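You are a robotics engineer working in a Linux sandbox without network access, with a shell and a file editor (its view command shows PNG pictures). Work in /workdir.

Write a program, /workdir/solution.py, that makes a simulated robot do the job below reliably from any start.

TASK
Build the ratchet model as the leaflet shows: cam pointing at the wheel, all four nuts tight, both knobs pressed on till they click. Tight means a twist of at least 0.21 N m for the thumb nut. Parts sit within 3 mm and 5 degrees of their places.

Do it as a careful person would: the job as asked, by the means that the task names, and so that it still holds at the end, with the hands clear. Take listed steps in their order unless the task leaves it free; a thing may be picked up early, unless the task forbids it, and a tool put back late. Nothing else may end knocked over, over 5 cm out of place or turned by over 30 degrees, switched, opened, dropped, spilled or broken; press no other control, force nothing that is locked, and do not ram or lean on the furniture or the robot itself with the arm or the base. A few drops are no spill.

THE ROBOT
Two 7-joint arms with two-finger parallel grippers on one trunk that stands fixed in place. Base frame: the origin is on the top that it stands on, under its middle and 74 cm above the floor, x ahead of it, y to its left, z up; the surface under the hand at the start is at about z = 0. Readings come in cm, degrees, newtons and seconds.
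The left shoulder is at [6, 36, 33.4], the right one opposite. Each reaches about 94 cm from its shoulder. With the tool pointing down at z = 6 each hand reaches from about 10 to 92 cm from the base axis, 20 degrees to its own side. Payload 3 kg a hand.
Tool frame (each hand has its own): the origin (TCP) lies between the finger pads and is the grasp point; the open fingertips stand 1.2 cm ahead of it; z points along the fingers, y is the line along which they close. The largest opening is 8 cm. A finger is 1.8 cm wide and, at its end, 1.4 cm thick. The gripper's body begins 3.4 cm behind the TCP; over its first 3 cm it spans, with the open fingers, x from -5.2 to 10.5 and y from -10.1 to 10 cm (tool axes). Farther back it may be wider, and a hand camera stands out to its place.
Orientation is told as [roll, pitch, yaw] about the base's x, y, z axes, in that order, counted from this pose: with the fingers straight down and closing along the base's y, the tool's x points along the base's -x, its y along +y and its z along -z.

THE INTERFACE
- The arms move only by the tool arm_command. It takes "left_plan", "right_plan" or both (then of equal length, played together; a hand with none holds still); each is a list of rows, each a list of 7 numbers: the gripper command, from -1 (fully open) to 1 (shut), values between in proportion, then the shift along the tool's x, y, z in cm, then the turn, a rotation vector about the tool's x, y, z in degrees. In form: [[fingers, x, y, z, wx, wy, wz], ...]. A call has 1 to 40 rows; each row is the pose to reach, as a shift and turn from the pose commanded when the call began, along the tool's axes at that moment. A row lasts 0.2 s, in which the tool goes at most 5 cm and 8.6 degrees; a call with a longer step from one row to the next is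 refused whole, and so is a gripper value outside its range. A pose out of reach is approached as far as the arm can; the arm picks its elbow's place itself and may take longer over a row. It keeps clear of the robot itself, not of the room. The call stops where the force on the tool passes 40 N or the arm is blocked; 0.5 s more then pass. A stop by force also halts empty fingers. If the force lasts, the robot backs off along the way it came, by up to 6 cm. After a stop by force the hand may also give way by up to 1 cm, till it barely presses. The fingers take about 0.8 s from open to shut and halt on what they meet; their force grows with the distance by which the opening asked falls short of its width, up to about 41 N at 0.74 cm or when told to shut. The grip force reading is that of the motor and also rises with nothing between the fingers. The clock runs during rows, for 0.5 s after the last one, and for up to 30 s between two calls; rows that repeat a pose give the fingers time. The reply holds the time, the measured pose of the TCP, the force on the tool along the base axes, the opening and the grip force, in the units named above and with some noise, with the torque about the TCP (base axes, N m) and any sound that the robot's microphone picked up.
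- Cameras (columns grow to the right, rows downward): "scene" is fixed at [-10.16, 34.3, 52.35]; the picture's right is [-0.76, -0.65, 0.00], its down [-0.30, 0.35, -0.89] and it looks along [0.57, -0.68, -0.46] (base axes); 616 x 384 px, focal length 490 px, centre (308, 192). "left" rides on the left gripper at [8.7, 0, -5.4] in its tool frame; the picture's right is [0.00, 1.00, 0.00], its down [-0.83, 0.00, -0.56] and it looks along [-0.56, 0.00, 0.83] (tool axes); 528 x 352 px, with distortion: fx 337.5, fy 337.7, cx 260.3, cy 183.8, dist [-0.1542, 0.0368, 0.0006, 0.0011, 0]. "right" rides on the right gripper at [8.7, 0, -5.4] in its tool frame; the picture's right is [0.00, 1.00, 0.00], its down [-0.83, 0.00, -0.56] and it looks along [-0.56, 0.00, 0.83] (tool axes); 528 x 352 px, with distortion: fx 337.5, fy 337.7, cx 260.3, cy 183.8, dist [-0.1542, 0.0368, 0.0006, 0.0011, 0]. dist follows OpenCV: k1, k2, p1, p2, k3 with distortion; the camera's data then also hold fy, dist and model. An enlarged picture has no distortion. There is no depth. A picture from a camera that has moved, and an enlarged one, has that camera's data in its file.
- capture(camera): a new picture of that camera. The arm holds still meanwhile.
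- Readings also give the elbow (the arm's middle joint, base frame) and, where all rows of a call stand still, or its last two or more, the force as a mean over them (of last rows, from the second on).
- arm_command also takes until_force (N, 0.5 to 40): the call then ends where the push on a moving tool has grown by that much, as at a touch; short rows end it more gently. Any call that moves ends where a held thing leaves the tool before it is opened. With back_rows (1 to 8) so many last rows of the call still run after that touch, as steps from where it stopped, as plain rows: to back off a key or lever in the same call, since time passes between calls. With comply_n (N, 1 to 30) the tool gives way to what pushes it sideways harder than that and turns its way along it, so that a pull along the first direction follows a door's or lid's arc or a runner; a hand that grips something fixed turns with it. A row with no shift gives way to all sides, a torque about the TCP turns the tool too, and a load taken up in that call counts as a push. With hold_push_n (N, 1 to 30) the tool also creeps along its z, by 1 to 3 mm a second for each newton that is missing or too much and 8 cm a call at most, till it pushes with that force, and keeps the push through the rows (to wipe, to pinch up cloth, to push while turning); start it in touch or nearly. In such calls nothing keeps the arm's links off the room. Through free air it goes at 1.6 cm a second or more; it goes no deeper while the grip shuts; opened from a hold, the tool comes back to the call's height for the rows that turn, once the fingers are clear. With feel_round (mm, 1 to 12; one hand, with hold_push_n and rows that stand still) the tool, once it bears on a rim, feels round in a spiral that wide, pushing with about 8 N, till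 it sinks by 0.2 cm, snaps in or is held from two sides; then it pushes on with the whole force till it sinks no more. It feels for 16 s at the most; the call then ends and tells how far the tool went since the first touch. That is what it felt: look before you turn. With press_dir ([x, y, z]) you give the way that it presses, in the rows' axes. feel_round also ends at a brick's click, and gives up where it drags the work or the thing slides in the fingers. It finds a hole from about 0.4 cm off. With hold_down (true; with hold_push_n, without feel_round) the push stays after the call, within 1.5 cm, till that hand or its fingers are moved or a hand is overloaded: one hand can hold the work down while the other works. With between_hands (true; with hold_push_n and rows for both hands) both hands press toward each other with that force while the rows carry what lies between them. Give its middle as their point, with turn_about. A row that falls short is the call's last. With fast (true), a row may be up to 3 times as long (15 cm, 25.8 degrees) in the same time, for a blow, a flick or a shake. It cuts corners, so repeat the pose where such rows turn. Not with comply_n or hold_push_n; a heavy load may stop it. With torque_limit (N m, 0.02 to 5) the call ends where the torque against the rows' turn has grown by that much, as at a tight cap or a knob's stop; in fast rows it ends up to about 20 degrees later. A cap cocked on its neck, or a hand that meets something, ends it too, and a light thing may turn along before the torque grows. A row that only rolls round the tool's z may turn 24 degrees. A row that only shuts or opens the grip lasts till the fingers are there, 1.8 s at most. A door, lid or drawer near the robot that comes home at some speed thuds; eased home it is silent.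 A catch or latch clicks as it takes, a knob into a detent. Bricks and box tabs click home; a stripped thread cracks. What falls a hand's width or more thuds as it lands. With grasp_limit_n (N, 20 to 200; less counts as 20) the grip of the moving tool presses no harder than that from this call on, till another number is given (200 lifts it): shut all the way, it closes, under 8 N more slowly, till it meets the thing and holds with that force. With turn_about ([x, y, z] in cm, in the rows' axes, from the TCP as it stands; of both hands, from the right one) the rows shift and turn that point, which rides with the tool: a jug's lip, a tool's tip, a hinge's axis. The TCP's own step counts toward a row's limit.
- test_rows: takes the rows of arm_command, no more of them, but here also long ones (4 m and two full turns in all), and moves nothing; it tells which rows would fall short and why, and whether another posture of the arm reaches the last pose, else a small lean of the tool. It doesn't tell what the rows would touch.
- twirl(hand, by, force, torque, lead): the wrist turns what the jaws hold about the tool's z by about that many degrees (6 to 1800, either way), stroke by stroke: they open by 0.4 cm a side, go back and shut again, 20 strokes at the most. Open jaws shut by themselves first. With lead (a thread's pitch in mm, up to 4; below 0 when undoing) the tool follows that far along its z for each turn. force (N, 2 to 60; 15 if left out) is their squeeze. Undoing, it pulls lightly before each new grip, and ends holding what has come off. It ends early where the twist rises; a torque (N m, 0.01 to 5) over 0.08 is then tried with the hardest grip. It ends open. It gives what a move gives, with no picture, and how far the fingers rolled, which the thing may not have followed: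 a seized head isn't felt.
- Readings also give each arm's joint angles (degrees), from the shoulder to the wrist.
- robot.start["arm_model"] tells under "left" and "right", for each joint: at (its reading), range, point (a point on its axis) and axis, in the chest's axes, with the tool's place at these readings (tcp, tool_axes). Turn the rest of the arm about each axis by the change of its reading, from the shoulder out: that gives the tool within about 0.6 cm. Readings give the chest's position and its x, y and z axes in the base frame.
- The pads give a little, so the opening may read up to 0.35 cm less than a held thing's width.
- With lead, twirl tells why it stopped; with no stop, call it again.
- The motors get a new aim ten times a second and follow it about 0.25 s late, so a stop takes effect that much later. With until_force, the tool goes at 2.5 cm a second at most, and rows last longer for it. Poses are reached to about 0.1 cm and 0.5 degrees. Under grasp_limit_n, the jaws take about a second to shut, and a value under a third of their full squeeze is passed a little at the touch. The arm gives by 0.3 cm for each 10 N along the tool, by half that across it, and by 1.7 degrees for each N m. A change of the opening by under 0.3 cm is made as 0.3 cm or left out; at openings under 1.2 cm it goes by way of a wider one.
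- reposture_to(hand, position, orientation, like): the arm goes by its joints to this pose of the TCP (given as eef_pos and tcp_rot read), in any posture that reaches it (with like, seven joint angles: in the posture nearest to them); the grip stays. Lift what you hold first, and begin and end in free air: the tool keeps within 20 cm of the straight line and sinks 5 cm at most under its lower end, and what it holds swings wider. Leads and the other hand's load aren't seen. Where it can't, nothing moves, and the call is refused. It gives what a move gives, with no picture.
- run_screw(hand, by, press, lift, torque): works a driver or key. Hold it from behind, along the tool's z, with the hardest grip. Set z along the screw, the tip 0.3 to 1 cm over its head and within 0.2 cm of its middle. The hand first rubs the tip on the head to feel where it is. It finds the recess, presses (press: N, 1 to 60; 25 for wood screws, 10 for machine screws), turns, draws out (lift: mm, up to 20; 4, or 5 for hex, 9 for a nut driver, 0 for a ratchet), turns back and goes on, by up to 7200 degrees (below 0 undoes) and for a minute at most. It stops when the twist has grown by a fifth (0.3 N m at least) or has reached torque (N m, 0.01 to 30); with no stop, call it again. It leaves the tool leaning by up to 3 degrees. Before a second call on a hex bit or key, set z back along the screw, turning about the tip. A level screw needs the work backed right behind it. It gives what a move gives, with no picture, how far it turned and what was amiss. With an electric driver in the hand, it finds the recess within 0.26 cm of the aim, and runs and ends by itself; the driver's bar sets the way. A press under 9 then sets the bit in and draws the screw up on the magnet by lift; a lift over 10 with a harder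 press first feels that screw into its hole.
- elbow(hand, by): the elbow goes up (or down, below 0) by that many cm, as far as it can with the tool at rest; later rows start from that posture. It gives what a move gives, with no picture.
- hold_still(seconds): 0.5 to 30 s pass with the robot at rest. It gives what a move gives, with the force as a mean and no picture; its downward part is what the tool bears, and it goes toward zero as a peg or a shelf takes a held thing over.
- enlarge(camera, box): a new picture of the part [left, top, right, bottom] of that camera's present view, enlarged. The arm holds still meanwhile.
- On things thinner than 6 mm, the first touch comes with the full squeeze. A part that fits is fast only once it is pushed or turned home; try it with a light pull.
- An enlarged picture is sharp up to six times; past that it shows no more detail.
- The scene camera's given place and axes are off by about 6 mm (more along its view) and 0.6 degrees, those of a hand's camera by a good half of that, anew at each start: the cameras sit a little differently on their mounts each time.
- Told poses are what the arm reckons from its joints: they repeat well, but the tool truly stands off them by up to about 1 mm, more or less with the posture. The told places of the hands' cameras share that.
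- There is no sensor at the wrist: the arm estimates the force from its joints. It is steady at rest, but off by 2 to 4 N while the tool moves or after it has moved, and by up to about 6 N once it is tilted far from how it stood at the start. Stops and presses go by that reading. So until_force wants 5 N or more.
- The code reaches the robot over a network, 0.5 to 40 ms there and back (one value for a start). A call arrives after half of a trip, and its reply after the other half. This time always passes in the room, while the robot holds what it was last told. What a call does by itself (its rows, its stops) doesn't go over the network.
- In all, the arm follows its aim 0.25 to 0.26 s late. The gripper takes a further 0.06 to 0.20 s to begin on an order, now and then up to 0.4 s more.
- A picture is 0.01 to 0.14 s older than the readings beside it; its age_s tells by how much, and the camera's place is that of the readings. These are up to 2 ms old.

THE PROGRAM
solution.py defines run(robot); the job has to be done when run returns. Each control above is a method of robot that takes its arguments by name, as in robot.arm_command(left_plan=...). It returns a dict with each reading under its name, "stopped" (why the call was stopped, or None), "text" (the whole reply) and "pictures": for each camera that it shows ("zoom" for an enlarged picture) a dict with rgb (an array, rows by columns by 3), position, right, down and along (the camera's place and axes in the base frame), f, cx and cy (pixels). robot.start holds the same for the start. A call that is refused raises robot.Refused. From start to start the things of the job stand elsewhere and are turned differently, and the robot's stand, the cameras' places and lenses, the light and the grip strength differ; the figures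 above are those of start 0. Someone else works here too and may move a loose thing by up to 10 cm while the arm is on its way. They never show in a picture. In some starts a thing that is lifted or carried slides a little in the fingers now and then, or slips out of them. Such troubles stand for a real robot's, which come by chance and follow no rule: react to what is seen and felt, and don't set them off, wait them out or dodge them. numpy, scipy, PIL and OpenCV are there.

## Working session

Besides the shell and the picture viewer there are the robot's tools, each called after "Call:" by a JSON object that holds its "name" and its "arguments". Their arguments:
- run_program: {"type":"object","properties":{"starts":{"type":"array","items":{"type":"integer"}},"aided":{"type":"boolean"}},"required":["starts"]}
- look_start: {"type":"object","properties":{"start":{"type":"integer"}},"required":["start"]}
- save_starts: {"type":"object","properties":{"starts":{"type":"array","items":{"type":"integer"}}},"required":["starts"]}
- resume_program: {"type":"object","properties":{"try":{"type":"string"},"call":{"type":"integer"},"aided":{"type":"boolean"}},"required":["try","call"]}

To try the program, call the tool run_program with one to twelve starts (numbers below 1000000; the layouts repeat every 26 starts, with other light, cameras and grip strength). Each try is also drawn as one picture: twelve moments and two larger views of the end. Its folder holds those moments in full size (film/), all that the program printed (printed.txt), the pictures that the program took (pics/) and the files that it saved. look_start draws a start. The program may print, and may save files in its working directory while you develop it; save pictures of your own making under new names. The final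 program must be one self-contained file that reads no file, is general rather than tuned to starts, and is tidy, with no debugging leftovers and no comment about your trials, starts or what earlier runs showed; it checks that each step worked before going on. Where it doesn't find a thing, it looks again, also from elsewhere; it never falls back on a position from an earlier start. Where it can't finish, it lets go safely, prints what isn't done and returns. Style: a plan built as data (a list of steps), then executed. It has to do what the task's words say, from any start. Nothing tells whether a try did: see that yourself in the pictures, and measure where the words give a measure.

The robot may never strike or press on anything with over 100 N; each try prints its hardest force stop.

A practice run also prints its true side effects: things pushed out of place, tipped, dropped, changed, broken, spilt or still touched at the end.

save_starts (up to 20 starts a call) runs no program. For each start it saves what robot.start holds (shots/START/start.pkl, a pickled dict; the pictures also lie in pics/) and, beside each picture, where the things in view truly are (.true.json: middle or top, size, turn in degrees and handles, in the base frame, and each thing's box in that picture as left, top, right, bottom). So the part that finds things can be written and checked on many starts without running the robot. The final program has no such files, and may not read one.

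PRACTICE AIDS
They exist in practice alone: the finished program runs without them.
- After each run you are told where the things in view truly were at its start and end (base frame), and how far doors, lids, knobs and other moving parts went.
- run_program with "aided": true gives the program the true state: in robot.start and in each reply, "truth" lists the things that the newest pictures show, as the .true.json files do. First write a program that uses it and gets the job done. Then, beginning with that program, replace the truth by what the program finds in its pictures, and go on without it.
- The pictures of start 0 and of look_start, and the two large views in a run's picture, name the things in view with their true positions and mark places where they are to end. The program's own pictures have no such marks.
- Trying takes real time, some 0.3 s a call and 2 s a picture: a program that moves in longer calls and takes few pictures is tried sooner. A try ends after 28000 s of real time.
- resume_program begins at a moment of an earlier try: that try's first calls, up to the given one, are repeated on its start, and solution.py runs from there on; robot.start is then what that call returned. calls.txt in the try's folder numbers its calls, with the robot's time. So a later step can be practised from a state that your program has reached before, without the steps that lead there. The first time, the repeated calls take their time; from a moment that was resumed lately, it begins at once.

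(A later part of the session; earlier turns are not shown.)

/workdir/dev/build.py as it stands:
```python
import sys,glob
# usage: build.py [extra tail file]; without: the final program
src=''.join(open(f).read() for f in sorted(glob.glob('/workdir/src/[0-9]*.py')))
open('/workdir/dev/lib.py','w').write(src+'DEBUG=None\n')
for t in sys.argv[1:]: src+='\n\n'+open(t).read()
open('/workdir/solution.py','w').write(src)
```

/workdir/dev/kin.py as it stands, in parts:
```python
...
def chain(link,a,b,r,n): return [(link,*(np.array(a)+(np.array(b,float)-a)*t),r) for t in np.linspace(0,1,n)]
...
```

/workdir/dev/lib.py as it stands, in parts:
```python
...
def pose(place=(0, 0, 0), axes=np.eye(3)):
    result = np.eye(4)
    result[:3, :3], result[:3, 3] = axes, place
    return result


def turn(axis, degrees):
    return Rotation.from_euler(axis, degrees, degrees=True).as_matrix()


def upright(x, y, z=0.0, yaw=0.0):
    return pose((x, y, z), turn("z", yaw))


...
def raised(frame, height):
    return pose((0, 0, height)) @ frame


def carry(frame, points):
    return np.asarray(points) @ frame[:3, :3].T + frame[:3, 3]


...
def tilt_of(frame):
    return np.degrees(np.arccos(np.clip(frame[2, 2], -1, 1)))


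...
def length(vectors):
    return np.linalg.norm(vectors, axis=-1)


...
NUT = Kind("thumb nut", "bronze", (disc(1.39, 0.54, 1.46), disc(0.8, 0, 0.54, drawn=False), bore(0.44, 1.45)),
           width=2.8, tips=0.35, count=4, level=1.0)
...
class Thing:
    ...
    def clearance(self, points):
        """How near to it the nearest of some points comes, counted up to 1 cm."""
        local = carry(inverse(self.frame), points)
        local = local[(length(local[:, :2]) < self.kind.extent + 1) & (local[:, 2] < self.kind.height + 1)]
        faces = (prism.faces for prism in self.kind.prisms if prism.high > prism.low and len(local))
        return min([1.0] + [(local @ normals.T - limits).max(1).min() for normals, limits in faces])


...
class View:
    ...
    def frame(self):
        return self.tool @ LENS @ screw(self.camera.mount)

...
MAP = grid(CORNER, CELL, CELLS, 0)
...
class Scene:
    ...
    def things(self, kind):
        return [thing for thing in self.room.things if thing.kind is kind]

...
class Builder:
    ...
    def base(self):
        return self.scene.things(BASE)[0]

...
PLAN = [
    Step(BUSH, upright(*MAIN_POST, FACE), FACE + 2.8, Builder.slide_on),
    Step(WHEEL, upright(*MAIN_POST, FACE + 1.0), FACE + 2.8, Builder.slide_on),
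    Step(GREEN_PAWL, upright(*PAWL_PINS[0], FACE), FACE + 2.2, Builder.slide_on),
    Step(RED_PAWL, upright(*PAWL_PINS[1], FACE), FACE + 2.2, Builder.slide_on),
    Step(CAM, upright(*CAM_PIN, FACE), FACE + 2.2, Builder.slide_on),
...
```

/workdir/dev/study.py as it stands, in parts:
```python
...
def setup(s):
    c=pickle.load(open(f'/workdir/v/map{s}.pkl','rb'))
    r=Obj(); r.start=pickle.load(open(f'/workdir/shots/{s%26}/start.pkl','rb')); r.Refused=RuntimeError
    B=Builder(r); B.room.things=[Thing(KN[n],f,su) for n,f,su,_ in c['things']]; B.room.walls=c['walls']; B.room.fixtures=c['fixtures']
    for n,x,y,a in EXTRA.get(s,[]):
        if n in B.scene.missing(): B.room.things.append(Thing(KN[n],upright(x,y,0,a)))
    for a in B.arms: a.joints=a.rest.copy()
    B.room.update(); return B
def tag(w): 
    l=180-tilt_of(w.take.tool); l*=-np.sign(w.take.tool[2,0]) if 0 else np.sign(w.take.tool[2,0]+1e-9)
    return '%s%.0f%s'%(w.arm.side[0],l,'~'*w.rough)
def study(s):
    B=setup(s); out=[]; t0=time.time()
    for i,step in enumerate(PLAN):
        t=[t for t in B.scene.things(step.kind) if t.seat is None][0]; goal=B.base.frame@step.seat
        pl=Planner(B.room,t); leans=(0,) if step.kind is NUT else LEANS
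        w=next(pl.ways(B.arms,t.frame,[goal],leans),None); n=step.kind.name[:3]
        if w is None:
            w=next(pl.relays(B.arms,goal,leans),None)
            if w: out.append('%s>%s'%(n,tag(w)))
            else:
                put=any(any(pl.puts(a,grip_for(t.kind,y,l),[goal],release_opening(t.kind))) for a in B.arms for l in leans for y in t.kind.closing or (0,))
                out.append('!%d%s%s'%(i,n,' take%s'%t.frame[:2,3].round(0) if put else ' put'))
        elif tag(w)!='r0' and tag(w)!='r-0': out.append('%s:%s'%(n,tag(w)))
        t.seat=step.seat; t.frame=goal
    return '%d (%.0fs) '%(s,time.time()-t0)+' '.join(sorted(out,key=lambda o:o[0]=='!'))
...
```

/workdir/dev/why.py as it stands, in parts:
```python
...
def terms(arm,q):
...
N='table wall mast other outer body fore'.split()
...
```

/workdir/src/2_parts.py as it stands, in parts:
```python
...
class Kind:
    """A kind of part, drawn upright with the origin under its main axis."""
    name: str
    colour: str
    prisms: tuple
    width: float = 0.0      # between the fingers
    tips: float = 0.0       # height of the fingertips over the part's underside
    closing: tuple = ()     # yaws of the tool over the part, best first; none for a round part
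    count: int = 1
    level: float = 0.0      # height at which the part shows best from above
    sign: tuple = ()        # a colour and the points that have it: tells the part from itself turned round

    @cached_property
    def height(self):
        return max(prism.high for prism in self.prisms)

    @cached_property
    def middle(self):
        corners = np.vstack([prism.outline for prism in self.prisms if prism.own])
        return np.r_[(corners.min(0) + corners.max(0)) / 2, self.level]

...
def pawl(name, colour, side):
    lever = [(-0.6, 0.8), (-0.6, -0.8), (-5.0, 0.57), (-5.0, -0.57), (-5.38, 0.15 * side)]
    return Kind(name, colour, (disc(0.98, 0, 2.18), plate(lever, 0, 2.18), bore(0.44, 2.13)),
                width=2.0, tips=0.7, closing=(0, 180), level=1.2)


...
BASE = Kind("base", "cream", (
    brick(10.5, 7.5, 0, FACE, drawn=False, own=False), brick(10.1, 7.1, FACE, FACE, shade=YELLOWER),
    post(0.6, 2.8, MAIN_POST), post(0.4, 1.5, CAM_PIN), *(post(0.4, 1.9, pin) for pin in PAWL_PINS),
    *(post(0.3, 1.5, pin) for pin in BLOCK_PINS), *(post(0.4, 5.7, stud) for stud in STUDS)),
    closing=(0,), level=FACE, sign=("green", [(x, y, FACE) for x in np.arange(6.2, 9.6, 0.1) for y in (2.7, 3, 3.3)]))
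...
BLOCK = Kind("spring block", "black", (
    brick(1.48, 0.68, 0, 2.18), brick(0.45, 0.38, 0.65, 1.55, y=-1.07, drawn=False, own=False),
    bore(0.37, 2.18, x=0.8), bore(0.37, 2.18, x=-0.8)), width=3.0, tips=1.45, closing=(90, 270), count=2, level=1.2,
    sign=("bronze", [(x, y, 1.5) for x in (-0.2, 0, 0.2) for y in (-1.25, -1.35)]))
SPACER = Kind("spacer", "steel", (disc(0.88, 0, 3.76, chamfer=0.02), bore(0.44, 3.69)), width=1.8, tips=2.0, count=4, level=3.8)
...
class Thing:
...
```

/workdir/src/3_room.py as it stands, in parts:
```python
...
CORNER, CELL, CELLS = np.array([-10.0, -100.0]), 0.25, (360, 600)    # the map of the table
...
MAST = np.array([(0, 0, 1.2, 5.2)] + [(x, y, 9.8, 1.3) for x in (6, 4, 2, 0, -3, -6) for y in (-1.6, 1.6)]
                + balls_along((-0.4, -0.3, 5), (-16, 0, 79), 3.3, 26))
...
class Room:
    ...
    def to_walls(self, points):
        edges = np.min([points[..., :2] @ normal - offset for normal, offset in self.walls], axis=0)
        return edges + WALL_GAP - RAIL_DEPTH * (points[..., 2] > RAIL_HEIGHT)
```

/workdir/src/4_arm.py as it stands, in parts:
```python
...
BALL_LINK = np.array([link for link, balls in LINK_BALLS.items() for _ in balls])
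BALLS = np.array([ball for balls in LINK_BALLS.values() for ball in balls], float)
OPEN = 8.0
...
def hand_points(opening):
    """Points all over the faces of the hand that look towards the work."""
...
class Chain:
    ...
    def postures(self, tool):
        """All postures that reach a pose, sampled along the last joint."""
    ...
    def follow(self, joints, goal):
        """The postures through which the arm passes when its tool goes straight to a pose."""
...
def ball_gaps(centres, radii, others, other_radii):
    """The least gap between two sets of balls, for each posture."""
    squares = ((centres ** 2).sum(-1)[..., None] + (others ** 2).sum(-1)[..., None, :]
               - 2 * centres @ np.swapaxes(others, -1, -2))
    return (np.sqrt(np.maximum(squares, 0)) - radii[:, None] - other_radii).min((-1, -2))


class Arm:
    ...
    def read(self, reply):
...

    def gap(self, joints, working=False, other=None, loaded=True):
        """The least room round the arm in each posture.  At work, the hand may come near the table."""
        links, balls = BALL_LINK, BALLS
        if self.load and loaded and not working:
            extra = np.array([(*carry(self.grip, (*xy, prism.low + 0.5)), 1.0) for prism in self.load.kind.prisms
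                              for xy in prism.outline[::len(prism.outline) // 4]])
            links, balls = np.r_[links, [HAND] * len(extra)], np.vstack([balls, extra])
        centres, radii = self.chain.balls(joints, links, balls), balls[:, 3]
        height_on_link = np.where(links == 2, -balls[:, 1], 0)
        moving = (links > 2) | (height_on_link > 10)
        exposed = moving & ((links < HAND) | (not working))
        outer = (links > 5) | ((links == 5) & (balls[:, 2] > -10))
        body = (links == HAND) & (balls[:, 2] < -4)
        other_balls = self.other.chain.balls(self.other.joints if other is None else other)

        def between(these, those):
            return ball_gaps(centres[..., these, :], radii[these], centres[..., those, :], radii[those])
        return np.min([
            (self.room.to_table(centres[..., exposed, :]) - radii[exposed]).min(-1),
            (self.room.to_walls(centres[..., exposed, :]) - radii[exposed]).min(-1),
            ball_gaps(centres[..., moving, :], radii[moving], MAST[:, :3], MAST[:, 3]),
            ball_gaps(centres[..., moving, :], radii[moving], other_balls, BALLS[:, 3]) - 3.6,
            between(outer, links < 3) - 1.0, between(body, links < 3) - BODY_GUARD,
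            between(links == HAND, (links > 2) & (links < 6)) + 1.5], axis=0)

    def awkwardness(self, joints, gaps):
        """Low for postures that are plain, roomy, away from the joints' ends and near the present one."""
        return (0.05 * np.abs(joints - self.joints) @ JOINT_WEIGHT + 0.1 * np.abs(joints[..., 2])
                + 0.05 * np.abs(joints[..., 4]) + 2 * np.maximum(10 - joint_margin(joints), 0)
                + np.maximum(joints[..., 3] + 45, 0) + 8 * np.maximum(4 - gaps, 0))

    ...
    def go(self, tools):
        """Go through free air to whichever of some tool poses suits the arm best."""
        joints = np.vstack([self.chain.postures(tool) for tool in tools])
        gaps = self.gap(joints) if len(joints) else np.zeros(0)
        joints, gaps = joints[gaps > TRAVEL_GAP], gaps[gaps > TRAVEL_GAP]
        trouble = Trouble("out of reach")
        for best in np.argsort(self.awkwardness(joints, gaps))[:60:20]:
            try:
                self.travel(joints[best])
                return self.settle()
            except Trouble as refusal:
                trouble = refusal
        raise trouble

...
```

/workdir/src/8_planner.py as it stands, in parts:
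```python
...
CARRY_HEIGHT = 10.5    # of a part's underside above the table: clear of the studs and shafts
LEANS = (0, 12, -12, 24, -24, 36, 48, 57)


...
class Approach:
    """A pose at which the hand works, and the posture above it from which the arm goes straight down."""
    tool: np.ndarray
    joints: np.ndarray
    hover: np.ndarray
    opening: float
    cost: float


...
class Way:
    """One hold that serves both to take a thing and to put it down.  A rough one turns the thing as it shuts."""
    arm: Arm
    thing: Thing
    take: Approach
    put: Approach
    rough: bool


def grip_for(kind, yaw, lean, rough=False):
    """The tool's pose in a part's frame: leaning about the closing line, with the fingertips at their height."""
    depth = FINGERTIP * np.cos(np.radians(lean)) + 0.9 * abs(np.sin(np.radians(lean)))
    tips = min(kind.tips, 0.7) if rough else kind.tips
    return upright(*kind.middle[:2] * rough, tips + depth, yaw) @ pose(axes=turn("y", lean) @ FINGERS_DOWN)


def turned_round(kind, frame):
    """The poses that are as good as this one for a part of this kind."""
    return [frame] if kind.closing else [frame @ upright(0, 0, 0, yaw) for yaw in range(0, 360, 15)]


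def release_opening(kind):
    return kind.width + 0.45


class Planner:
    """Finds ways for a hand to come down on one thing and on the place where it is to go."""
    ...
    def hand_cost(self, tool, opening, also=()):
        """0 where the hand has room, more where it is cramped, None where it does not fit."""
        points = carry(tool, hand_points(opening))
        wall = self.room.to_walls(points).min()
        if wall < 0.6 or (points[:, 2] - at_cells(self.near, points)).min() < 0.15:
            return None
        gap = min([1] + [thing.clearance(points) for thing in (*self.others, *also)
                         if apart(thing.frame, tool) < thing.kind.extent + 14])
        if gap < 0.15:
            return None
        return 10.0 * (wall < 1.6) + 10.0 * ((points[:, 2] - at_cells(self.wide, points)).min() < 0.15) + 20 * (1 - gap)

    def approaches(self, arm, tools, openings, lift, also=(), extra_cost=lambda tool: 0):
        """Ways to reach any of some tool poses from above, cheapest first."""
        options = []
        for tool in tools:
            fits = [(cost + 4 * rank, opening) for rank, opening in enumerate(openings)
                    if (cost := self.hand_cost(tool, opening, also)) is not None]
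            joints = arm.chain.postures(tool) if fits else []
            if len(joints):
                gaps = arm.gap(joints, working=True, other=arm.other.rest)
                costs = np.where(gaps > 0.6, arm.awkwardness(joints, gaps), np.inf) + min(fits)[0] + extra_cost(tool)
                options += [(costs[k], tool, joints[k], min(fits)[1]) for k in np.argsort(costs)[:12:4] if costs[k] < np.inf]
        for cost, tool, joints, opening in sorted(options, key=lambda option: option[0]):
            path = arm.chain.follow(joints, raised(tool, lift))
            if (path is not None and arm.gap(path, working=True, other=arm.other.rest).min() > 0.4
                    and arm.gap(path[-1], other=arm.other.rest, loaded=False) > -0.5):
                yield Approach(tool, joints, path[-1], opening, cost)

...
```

```bash
cd /workdir && python3 - <<'E'
f='/workdir/src/8_planner.py'
s=open(f).read()
a=s.index("    def approaches("); 
s=s[:a]+'''    def approaches(self, arm, tools, openings, lifts, also=(), extra_cost=lambda tool: 0):
        """Ways to reach any of some tool poses from above, the cheap ones first."""
        fitting = []
        for tool in tools:
            fits = [(cost + 4 * rank + extra_cost(tool), opening) for rank, opening in enumerate(openings)
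                    if (cost := self.hand_cost(tool, opening, also)) is not None]
            fitting += [(*min(fits), tool)] if fits else []
        fitting.sort(key=lambda fit: fit[0])
        for lift, first in itertools.product(lifts, range(0, len(fitting), 24)):
            options = []
            for cost, opening, tool in fitting[first:first + 24]:
                joints = arm.chain.postures(tool)
                gaps = arm.gap(joints, working=True, other=arm.other.rest)
                joints, costs = joints[gaps > 0.5], cost + arm.awkwardness(joints, gaps)[gaps > 0.5]
                options += [(costs[k], tool, joints[k], opening) for k in np.argsort(costs)[:15:3]]
            for cost, tool, joints, opening in sorted(options, key=lambda option: option[0]):
                path = arm.chain.follow(joints, raised(tool, lift))
                if path is not None and arm.gap(path, working=True, other=arm.other.rest).min() > 0.3:
                    yield Approach(tool, joints, path[-1], lift, opening, cost + lifts[0] - lift)

    def puts(self, arm, grip, goals, **preference):
        tools = [frame @ grip for goal in goals for frame in turned_round(self.kind, goal)]
        return self.approaches(arm, tools, [release_opening(self.kind)], [CARRY_HEIGHT - goals[0][2, 3]], **preference)

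    def ways(self, arms, start, goals, leans=LEANS):
        """Proper holds that take the thing from a pose to any of some goals, best first."""
        kind = self.kind
        for arm, lean in stances(arms, leans):
            found = []
            for grip in (grip_for(kind, yaw, lean) for yaw in kind.closing or (0,)):
                tools, openings = [frame @ grip for frame in turned_round(kind, start)], (kind.width + 1.6, kind.width + 0.8)
                takes = list(itertools.islice(self.approaches(arm, tools, openings, LIFTS, [Thing(kind, start)]), 3))
                put = next(self.puts(arm, grip, goals), None) if takes else None
                found += [Way(arm, self.thing, take, put) for take in takes if put]
            yield from sorted(found, key=lambda way: way.take.cost + way.put.cost)

    def rough_ways(self, arms, spot):
        """Holds at any turn and off the middle, for a thing in a tight corner: the shutting fingers pull it in."""
        kind, yaws = self.kind, range(0, 360, 15)
        for arm, lean in stances(arms, LEANS):
            grip = raised(grip_for(kind, 0, lean), 0.7 - kind.tips if kind in (BLOCK, SPACER) else 0)
            tools = [self.thing.frame @ upright(along, 0, 0, yaw) @ pose((0, aside, 0)) @ grip
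                     for along in kind.spine for yaw in yaws for aside in (0, 1.3, -1.3, 2.5, -2.5)]
            tools = [tool for tool in tools if all(self.hand_cost(tool, opening) is not None for opening in (2.0, 4.5))]
            takes = self.approaches(arm, tools, (4.5, 6.2, OPEN), LIFTS, [self.thing],
                                    lambda tool: 3 * length(tool[:2, 3] - carry(self.thing.frame, kind.middle)[:2]))
            for take in itertools.islice(takes, 3):
                puts = self.approaches(arm, [upright(*spot, yaw) @ grip for yaw in yaws], [OPEN], [CARRY_HEIGHT])
                yield from (Way(arm, self.thing, take, put, rough=True) for put in itertools.islice(puts, 1))

    def free_spots(self, arms, reserved):
        """Places on the table with room for the thing and for a hand, the most open one first."""
        heights = np.maximum(self.room.heights([self.thing]), reserved * np.float32(BASE.height))
        clear, open_above = (ndimage.distance_transform_edt(heights <= limit) * CELL for limit in (0, 4.5))
        clear = clear - self.kind.extent
        robot = np.min([length(MAP[..., :2] - foot) for foot in [(0, 0)] + [arm.chain.foot[:2, 3] for arm in arms]], 0)
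        scores = np.minimum.reduce([4 * clear, open_above, self.room.to_walls(MAP), robot - 11]).clip(None, 12)
        scores -= 0.05 * length(MAP[..., :2] - (34, -25)) + 99 * ((clear < 1) | (scores < 3) | (MAP[..., 0] < 14))
        for _ in range(4):
            spot = MAP[np.unravel_index(scores.argmax(), CELLS)]
            if scores.max() > -50:
                yield spot
            scores[length(MAP - spot) < 8] = -99

    def relays(self, arms, goal, leans, reserved=False):
        """Holds that take the thing to a free spot, from which another hold takes it to its goal if it has one."""
        for spot in self.free_spots(arms, reserved):
            stops = [upright(*spot, yaw) for yaw in range(0, 360, 30 if self.kind.closing else 360)]
            stops = [stop for stop in stops if goal is None or any(self.ways(arms, stop, [goal], leans))]
            if stops:
                yield from self.ways(arms, self.thing.frame, stops)
                return (yield from self.rough_ways(arms, spot))
'''
s=s.replace('''LEANS = (0, 12, -12, 24, -24, 36, 48, 57)
''','''LIFTS = (CARRY_HEIGHT, 4.5)    # how far straight up from a grasp; the second where there is no room for the first
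LEANS = (0, 12, -12, 24, -22, 36, -30, 45, 52, 58)
''').replace("    hover: np.ndarray\n","    hover: np.ndarray\n    lift: float\n").replace("    rough: bool\n","    rough: bool = False\n")
s=s.replace('''def grip_for(kind, yaw, lean, rough=False):''','''def grip_for(kind, yaw, lean):''').replace('''    tips = min(kind.tips, 0.7) if rough else kind.tips
    return upright(*kind.middle[:2] * rough, tips + depth, yaw)''','''    return upright(0, 0, kind.tips + depth, yaw)''')
s=s.replace('''def release_opening''','''def stances(arms, leans):
    """Pairs of an arm and a lean: upright before leaning, the first arm before the second."""
    return sorted(itertools.product(arms, leans), key=lambda pair: abs(pair[1]) + 20 * arms.index(pair[0]))


def release_opening''')
open(f,'w').write(s)
def sub(f,a,b):
    s=open(f).read(); assert s.count(a)==1,(f,a,s.count(a)); open(f,'w').write(s.replace(a,b))
f='/workdir/src/2_parts.py'
sub(f,"    count: int = 1\n","    count: int = 1\n    spine: tuple = (0,)     # places along its x axis at which it can be pinched\n")
sub(f,"closing=(0, 180), level=1.2)","closing=(0, 180), level=1.2, spine=(0, -2.2, -4.2))")
sub(f,"count=2, level=1.2,\n    sign","count=2, level=1.2,\n    spine=(0, 1, -1), sign")
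f='/workdir/src/4_arm.py'
sub(f,"def gap(self, joints, working=False, other=None, loaded=True):","def gap(self, joints, working=False, other=None):")
sub(f,"if self.load and loaded and not working:","if self.load and not working:")
sub(f,'''        links, balls = BALL_LINK, BALLS
''','''        if not joints.size:
            return np.zeros(0)
        links, balls = BALL_LINK, BALLS
''')
sub(f,"self.gap(joints) if len(joints) else np.zeros(0)","self.gap(joints)")
s=open('/workdir/dev/study.py').read()
s=s.replace("grip_for(t.kind,y,l),[goal],release_opening(t.kind))","grip_for(t.kind,y,l),[goal])").replace("'~'*w.rough)","'~'*w.rough+'_'*(w.take.lift<5))")
s=s.replace("elif tag(w)!='r0' and tag(w)!='r-0':","elif 180-tilt_of(w.take.tool)>13 or w.arm.side=='left' or w.take.lift<5:")
open('/workdir/dev/study.py','w').write(s)
E
python3 dev/build.py && cd dev && OMP_NUM_THREADS=1 timeout 575 python3 study.py 0 3 5 10 11 14 15 18 21 22 24 2
```

```text
0 (10s) bus:r-12_ whe:r0_ spr>r0~ thu>r-12
3 (40s) gre>r-12_ red>r-12~ spa:r36 !6spr take[ 12. -47.] !15thu put
5 (39s) red:r12_ spr>r0~ spa:r36_ spa:r0_ thu>r12 !0bus take[9. 0.] !12thu put
10 (22s) gre:r-12_ red:r-12_ spr>r52~ spr>r12 spa:r36 thu>r-12_ !15thu put
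11 (13s) bus:r-22_ whe:r0_ gre>r12~_ spr>r0~ spr:r-30_ spa:r0_ spa:r12_ spa:r12_ thu:r0_ thu:r0_ thu>r-30
14 (17s) gre:r12_ red>r12~ spr:r-30 spa:r0_ !6spr take[ 14. -48.]
15 (17s) gre>r0~_ red>r12~ spr>r0~ spa:r-12_ spa:r0_ thu>r12
18 (19s) bus:r-22_ cam:r0_ spr:l-30_ spr>r0 spa:r0_ thu>r0 !13thu put
21 (7s) bus:r0_ whe:r0_ spr:r-22_ spr:r-22 spa:r-22 thu>r0
22 (5s) gre:r36 red:r12_ spr:r0_ spr:r0_
24 (13s) gre:r0_ red>r12~ spr:r36_ spr:r0_ spa:r-22 !14thu put
2 (76s) whe:l-12 cam:l12 spa:r36 spa:r12_ spa:r-30 spa>r0~ cov:l-12 thu:r0_ yel:r36 pur:r36 !2gre put !5spr put !12thu put !15thu put
```

```bash
cd /workdir && python3 - <<'E'
def sub(f,a,b):
    s=open(f).read(); assert s.count(a)==1,(f,a,s.count(a)); open(f,'w').write(s.replace(a,b))
sub('/workdir/src/4_arm.py',"ball_gaps(centres[..., moving, :], radii[moving], MAST[:, :3], MAST[:, 3]),","ball_gaps(centres[..., exposed, :], radii[exposed], MAST[:, :3], MAST[:, 3]),")
f='/workdir/src/8_planner.py'
sub(f,"""        wall = self.room.to_walls(points).min()
""","""        wall = self.room.to_walls(points).min()
        if length(tool[:2, 3]) < 25:
            wall = min(wall, ball_gaps(points, np.zeros(len(points)), MAST[:22, :3], MAST[:22, 3]))
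""")
sub(f,"""                if path is not None and arm.gap(path, working=True, other=arm.other.rest).min() > 0.3:
""","""                if (path is not None and arm.gap(path, working=True, other=arm.other.rest).min() > 0.3
                        and all(self.hand_cost(raised(tool, rise), opening) is not None for rise in np.linspace(1.5, lift, 4))):
""")
E
python3 dev/build.py; cd dev; cat > t3.py <<'E'
from why import *
rng=np.random.default_rng(0)
for s,xy in ((3,(12,-47)),(14,(14,-48))):
    B=setup(s); t=min(B.scene.things(BLOCK),key=lambda t:length(t.frame[:2,3]-xy)); B.room.things=[t,B.base]; pl=Planner(B.room,t); arm=B.arms[0]
    print(s,t.frame[:2,3],B.room.walls[0]); R=[]
    def score(p):
        yaw,lean,roll,along,aside,z=p
        tool=t.frame@upright(along,0,z,yaw)@pose((0,aside,0),turn('x',roll))@raised(grip_for(BLOCK,0,lean),-.75)
        P=carry(tool,hand_points(8.0)); w=B.room.to_walls(P).min()-.6; tb=P[:,2].min()-.15; c=t.clearance(P)-.15
        g=min(w,tb*3,c*3)
        if g<-3: return g-5,''
        q=arm.chain.postures(tool)
        if not len(q): return -20,''
        T=terms(arm,q); i=T.min(0).argmax()
        return min(g,T[:,i].min()-.5),N[T[:,i].argmin()]
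    for maxroll in (0,20):
      lo=np.array([-999,-32,-maxroll,-1.2,-3,0]); hi=np.array([999,62,maxroll,1.2,3,.8]); out=[]
      P=[np.r_[rng.uniform(0,360),rng.uniform(lo[1:],hi[1:])] for _ in range(700)]; S=[score(p) for p in P]
      for k in np.argsort([-x[0] for x in S])[:4]:
        p,b=P[k],S[k]
        for it in range(150):
            n=np.clip(p+rng.normal(0,1,6)*[6,5,4,.4,.5,.2]*rng.random(),lo,hi); c=score(n)
            if c[0]>b[0]: p,b=n,c
        print('  ',p.round(1),'%.1f'%b[0],b[1])
E
python3 t3.py; python3 study.py 5
```

```text
3 [ 11.8  -47.18] (array([0., 1.]), np.float64(-62.7))
   [220.5  47.3   0.   -1.2  -0.5   0.8] 1.4 outer
   [ 30.6 -27.    0.   -1.2  -0.1   0.1] 2.0 outer
   [216.4  46.5   0.   -1.1   0.4   0.7] 1.5 body
   [ 32.6 -11.7   0.   -1.2   1.1   0.6] 1.4 body
   [216.6  48.7  -6.9  -1.2  -1.    0.7] 1.6 outer
   [ 35.  -21.9   8.3   0.    2.    0.6] 0.8 body
   [218.3  42.8   0.6  -1.1  -0.6   0.1] 1.4 body
   [ 34.2 -14.9   3.5  -1.2   1.1   0.7] 1.4 body
14 [ 14.3 -47.6] (array([0., 1.]), np.float64(-52.7))
   [129.    0.7   0.    0.4   3.    0.2] -0.7 outer
   [351.   -1.8   0.    0.3  -3.    0.3] -0.7 outer
   [121.3  -1.    0.   -0.6   2.2   0. ] -0.8 outer
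   [351.1  -1.8   0.    0.1  -2.8   0.5] -0.9 wall
   [351.5   2.7   7.9  -0.7  -3.    0.1] -0.3 body
   [127.4  -4.8 -10.6  -1.2   1.1   0.7] 0.4 body
   [324.6  28.8  15.6  -1.2  -0.5   0.8] -0.8 body
   [129.3  -0.2 -11.6   0.1   1.7   0.7] 0.2 wall
5 (19s) red:r12_ spr>r0~ spa:r36_ spa:r0_ thu>r12 !0bus take[9. 0.] !12thu put
```

```bash
cd /workdir/dev; cat > t3.py <<'E'
from why import *
def dbg(s,name,xy):
    B=setup(s); t=min((t for t in B.room.things if t.kind.name.startswith(name)),key=lambda t:length(t.frame[:2,3]-xy)); k=t.kind
    for st in PLAN:
        if st.kind is k: break
        u=[u for u in B.scene.things(st.kind) if u.seat is None][0]; u.seat=st.seat; u.frame=B.base.frame@st.seat
    pl=Planner(B.room,t); print(s,list(pl.free_spots(B.arms,False))[:2])
    for arm in B.arms:
      for lean in LEANS:
        C=collections.Counter(); grip=raised(grip_for(k,0,lean),.7-k.tips if k is BLOCK else 0)
        for along in k.spine:
          for yaw in range(0,360,15):
            for aside in (0,1.3,-1.3,2.5,-2.5):
                tool=t.frame@upright(along,0,0,yaw)@pose((0,aside,0))@grip
                if any(pl.hand_cost(tool,o) is None for o in (2.,4.5)): continue
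                os_=[o for o in (4.5,6.2,8.) if pl.hand_cost(tool,o,[t]) is not None]
                if not os_: continue
                q=arm.chain.postures(tool)
                if not len(q): continue
                T=terms(arm,q); g=T.min(0)
                if g.max()<.5: C[N[T[:,g.argmax()].argmin()]]+=1; continue
                if any(pl.hand_cost(raised(tool,r),os_[0]) is None for r in (1.5,3,4.5)): C['HANDLIFT']+=1; continue
                p=arm.chain.follow(q[g.argmax()],raised(tool,4.5))
                if p is None: C['FOLLOW']+=1; continue
                T=terms(arm,p); C['OK' if T.min()>.3 else 'LIFT'+N[T.min(1).argmin()]]+=1
        if C: print(' ',arm.side[0],lean,dict(C),end='')
    print()
dbg(3,'spr',(12,-47)); dbg(5,'bush',(9,0))
E
python3 t3.py
```

```text
3 [array([ 42.75, -19.75,   0.  ]), array([ 30.25, -36.5 ,   0.  ])]
  r 0 {'body': 270, 'wall': 1, 'FOLLOW': 1}  r 12 {'body': 200, 'outer': 1}  r -12 {'body': 181, 'FOLLOW': 7, 'wall': 9, 'LIFTwall': 3}  r 24 {'body': 143, 'wall': 56, 'outer': 2}  r -22 {'wall': 72, 'FOLLOW': 3, 'body': 110, 'outer': 11, 'LIFTwall': 1}  r 36 {'outer': 38, 'body': 136, 'wall': 59, 'FOLLOW': 4}  r -30 {'outer': 37, 'wall': 69, 'FOLLOW': 5, 'body': 111}  r 45 {'outer': 79, 'body': 134, 'wall': 62, 'FOLLOW': 2, 'OK': 5, 'LIFTwall': 1}  r 52 {'outer': 80, 'body': 120, 'wall': 72, 'LIFTwall': 3, 'OK': 7}  r 58 {'outer': 73, 'body': 127, 'wall': 75, 'OK': 7}  l 12 {'other': 39}  l -12 {'other': 43}  l 24 {'other': 93}  l -22 {'other': 89}  l 36 {'other': 102}  l -30 {'other': 96}  l 45 {'other': 105}  l 52 {'other': 104}  l 58 {'other': 103}
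5 [array([ 29.25, -36.  ,   0.  ]), array([ 39. , -38.5,   0. ])]
```

```bash
cd /workdir && python3 - <<'E'
def sub(f,a,b):
    s=open(f).read(); assert s.count(a)==1,(f,a,s.count(a)); open(f,'w').write(s.replace(a,b))
f='/workdir/src/8_planner.py'
sub(f,"wall = min(wall, ball_gaps(points, np.zeros(len(points)), MAST[:22, :3], MAST[:22, 3]))","wall = min(wall, 0.5 + ball_gaps(points, np.zeros(len(points)), MAST[:22, :3], MAST[:22, 3]))")
E
python3 dev/build.py; cd dev; cat >> t3.py <<'E'
B=setup(3); t=min(B.scene.things(BLOCK),key=lambda t:length(t.frame[:2,3]-(12,-47)))
for st in PLAN[:5]:
    u=[u for u in B.scene.things(st.kind) if u.seat is None][0]; u.seat=st.seat; u.frame=B.base.frame@st.seat
pl=Planner(B.room,t); spot=next(pl.free_spots(B.arms,False)); t0=time.time()
print(tag(next(pl.rough_ways(B.arms,spot))),time.time()-t0)
E
sed -i 's/^dbg(3.*/dbg(5,"bush",(9,0))/' t3.py; python3 t3.py
```

```text
5 [array([ 29.25, -36.  ,   0.  ]), array([ 39. , -38.5,   0. ])]
  r 0 {'mast': 5, 'HANDLIFT': 3}  r 12 {'HANDLIFT': 1}  r 24 {'HANDLIFT': 5}  r -22 {'HANDLIFT': 2}  r 36 {'HANDLIFT': 2}  r -30 {'HANDLIFT': 5}  r 45 {'OK': 2}  r 52 {'OK': 2}  l 0 {'mast': 3, 'HANDLIFT': 5}  l 12 {'HANDLIFT': 1}  l 24 {'HANDLIFT': 5}  l -22 {'HANDLIFT': 2}  l 36 {'HANDLIFT': 2}  l -30 {'HANDLIFT': 5}  l 45 {'OK': 2}  l 52 {'table': 1, 'OK': 1}Traceback (most recent call last):
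  File "/workdir/dev/t3.py", line 33, in <module>
    print(tag(next(pl.rough_ways(B.arms,spot))),time.time()-t0)
              ~~~~^^^^^^^^^^^^^^^^^^^^^^^^^^^^
StopIteration
```

```bash
cd /workdir/dev; sed -i '$d' t3.py; sed -i 's/^dbg(5.*//' t3.py; cat >> t3.py <<'E'
arm=B.arms[0]; grip=raised(grip_for(BLOCK,0,52),-.75)
print([ (a.cost) for a in itertools.islice(pl.approaches(arm,[upright(*spot,y)@grip for y in range(0,360,15)],[8.],[10.5]),2)])
tools=[t.frame@upright(al,0,0,y)@pose((0,a,0))@grip for al in BLOCK.spine for y in range(0,360,15) for a in (0,1.3,-1.3,2.5,-2.5)]
for tool in tools:
    if all(pl.hand_cost(tool,o) is not None for o in (2.,4.5)) and pl.hand_cost(tool,8.,[t]) is not None:
        q=arm.chain.postures(tool); g=arm.gap(q,True,arm.other.rest)
        if len(g) and g.max()>.5:
            q,g=q[g>.5],g[g>.5]; o=np.argsort(arm.awkwardness(q,g))
            print(len(q),''.join('F' if (p:=arm.chain.follow(q[k],raised(tool,4.5))) is None else '+' if arm.gap(p,True,arm.other.rest).min()>.3 else 'g' for k in o),q[g.argmax()].round(0))
E
python3 t3.py
```

```text
[]
37 ggggggggggggggggggggggggggggggggggggg [  49.   66.  -59. -161.   62.   98.   -9.]
35 +++++++++++++++++++++++++++++++++++ [  10.   27.  -40. -166.   26.  129.   21.]
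44 +++++++++++++++++++++++++++++++++++++++F++FF [   0.   24.  -36. -167.    2.  136.   27.]
36 gggggggggggggggggggggggggggggggggggF [ -23.   20.  -21. -168.    1.  135.   36.]
37 ggggggggggggggggggggggggggggggggggggg [-133.  -62.  121. -160.   59.  101.   -6.]
41 +++++++++++++++++++++++++++++++++++++++++ [  58.   73.  -57. -161.   64.   99.  -18.]
44 ++++++++++++++++++++++++++++++++++++++++++++ [  51.   57.  -56. -163.   55.  112.   -9.]
42 ++++++++++++++++++++++++++++++++++++++++F+ [  -1.   24.  -36. -166.    0.  136.   27.]
45 +++++++++++++++++++++++++++++++++++++++++++++ [  55.   59.  -56. -163.   58.  108.   -9.]
49 +++++++++++++++++++++++++++++++++++++++++++++++++ [  44.   47.  -51. -166.   39.  131.   -6.]
```

```bash
cd /workdir/dev; cat > t3.py <<'E'
from why import *
B=setup(18); B.room.things=[B.base]; nut=Thing(NUT,upright(50,0)); B.room.things.append(nut); B.base.frame=upright(45,10); pl=Planner(B.room,nut); arm=B.arms[0]
for z,name in ((6.6,'nut'),(1.0,'low')):
 for phi in (0,50):
  for r in (16,18,20,22,24):
    out=''
    for yaw in range(-180,180,20):
        tool=upright(6,-36,0,phi)@upright(r,0,z,yaw+180)@grip_for(NUT,0,0); q=arm.chain.postures(tool)
        if not len(q): out+='.'; continue
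        T=terms(arm,q); g=T.min(0)
        if g.max()<.5: out+=N[T[:,g.argmax()].argmin()][0]; continue
        ok=[(p:=arm.chain.follow(x,raised(tool,10.5-z))) is not None and arm.gap(p,True,arm.other.rest).min()>.3 for x in q[g>.5][::4]]
        out+='+' if any(ok) else 'L'
    print(name,phi,r,out,end=' | ')
  print()
E
python3 t3.py
```

```text
nut 0 16 booobbooooooobbooo | nut 0 18 bbLLbbLLLLLLLbbLLb | nut 0 20 +++++LL+++++++++++ | nut 0 22 ++++++++++++++++++ | nut 0 24 ++++++++++++++++++ | 
nut 50 16 booobbooooooobbooo | nut 50 18 bbLLbbLLLLLLLbbLLb | nut 50 20 +++++LL+++++++++++ | nut 50 22 ++++++++++++++++++ | nut 50 24 ++++++++++++++++++ | 
low 0 16 bbbbbbbLLLLLbbbbbb | low 0 18 bbLbbbbLLLLLbbbbLb | low 0 20 LLLLLLLLLLLLLLLLLL | low 0 22 LLLLLLLLLLLLLLLLLL | low 0 24 LLLLLLLLLLLLLLLLLL | 
low 50 16 bbbbbbbLLLLLbbbbbb | low 50 18 bbLbbbbLLLLLbbbbLb | low 50 20 LLLLLLLLLLLLLLLLLL | low 50 22 LLLLLLLLLLLLLLLLLL | low 50 24 LLLLLLLLLLLLLLLLLL | 
```

```bash
cd /workdir/dev; sed -i '/^for z,name/,$d' t3.py; cat >> t3.py <<'E'
for r in (16,18,20,24):
  for z in (1,6.6,10.5):
    tool=upright(6,-36,0,0)@upright(r,0,z,180)@grip_for(NUT,0,0); q=arm.chain.postures(tool); T=terms(arm,q); i=T.min(0).argmax()
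    p=arm.chain.follow(q[i],raised(tool,4))
    C=arm.chain.balls(q[i]); o=np.flatnonzero((BALL_LINK>5)&(BALL_LINK<8)|((BALL_LINK==5)&(BALLS[:,2]>-10))); n=np.flatnonzero(BALL_LINK<3); D=length(C[o][:,None]-C[n])-BALLS[o,3:]-BALLS[n,3]; a,b=np.unravel_index(D.argmin(),D.shape)
    print(r,z,T[:,i].round(1),q[i].round(0),None if p is None else terms(arm,p).min(1).round(1),BALL_LINK[o[a]],BALL_LINK[n[b]])
print(B.room.walls)
E
python3 t3.py
```

```text
16 1 [11.5 21.5 28.4 49.1  1.9  1.8  7.1] [ -42.   14.   17. -171. -136.  174.  -24.] None 6 2
16 6.6 [17.1 28.8 29.7 43.5 -2.3  2.1  7.4] [ -69.    3.   76. -168.  164.  192.   69.] None 6 2
16 10.5 [21.1 25.7 26.1 40.   0.4  1.6  7.4] [ 138.   11. -146. -169. -163.  201.   21.] [21.1 25.4 21.  37.   0.4  1.1  7.4] 6 2
18 1 [11.5 23.2 29.4 48.3  4.7  3.7  7.1] [ -28.   15.    7. -167. -135.  177.  -21.] None 6 2
18 6.6 [17.1 25.7 27.2 42.3  1.8  4.1  7.4] [  45.    5.  -52. -164. -163.  193.   21.] None 6 2
18 10.5 [18.6 26.5 30.7 45.8  0.9  4.1  7.4] [-126.    9.  133. -165.  162.  202.   69.] [18.6 23.1 30.7 45.8  0.9  4.1  7.4] 6 2
20 1 [11.6 24.7 30.  47.2  6.5  5.5  7.2] [ -11.   16.   -5. -162. -141.  182.   -9.] None 7 1
20 6.6 [15.1 25.8 29.7 44.2  4.9  6.1  7.4] [ -34.    7.   41. -161.  162.  195.   69.] None 6 2
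20 10.5 [19.7 25.7 27.4 39.9  1.4  5.   7.4] [ 108.    8. -115. -162. -162.  203.   21.] None 6 2
24 1 [ 8.8 21.5 29.7 42.9 10.3  9.3  7.8] [  -2.   20.   15. -155.  138.  188.   99.] [ 8.8 21.2 29.7 42.9  9.6  9.3  7.5] 6 1
24 6.6 [15.2 24.9 26.9 41.1  8.4 10.1  7.7] [  37.   12.  -46. -155. -151.  198.    9.] None 6 2
24 10.5 [13.4 22.  31.1 45.8  5.7 10.1  7.3] [ -67.    7.   72. -154.  163.  204.   66.] None 6 2
[(array([0., 1.]), np.float64(-77.45)), (array([-1.,  0.]), -68)]
```

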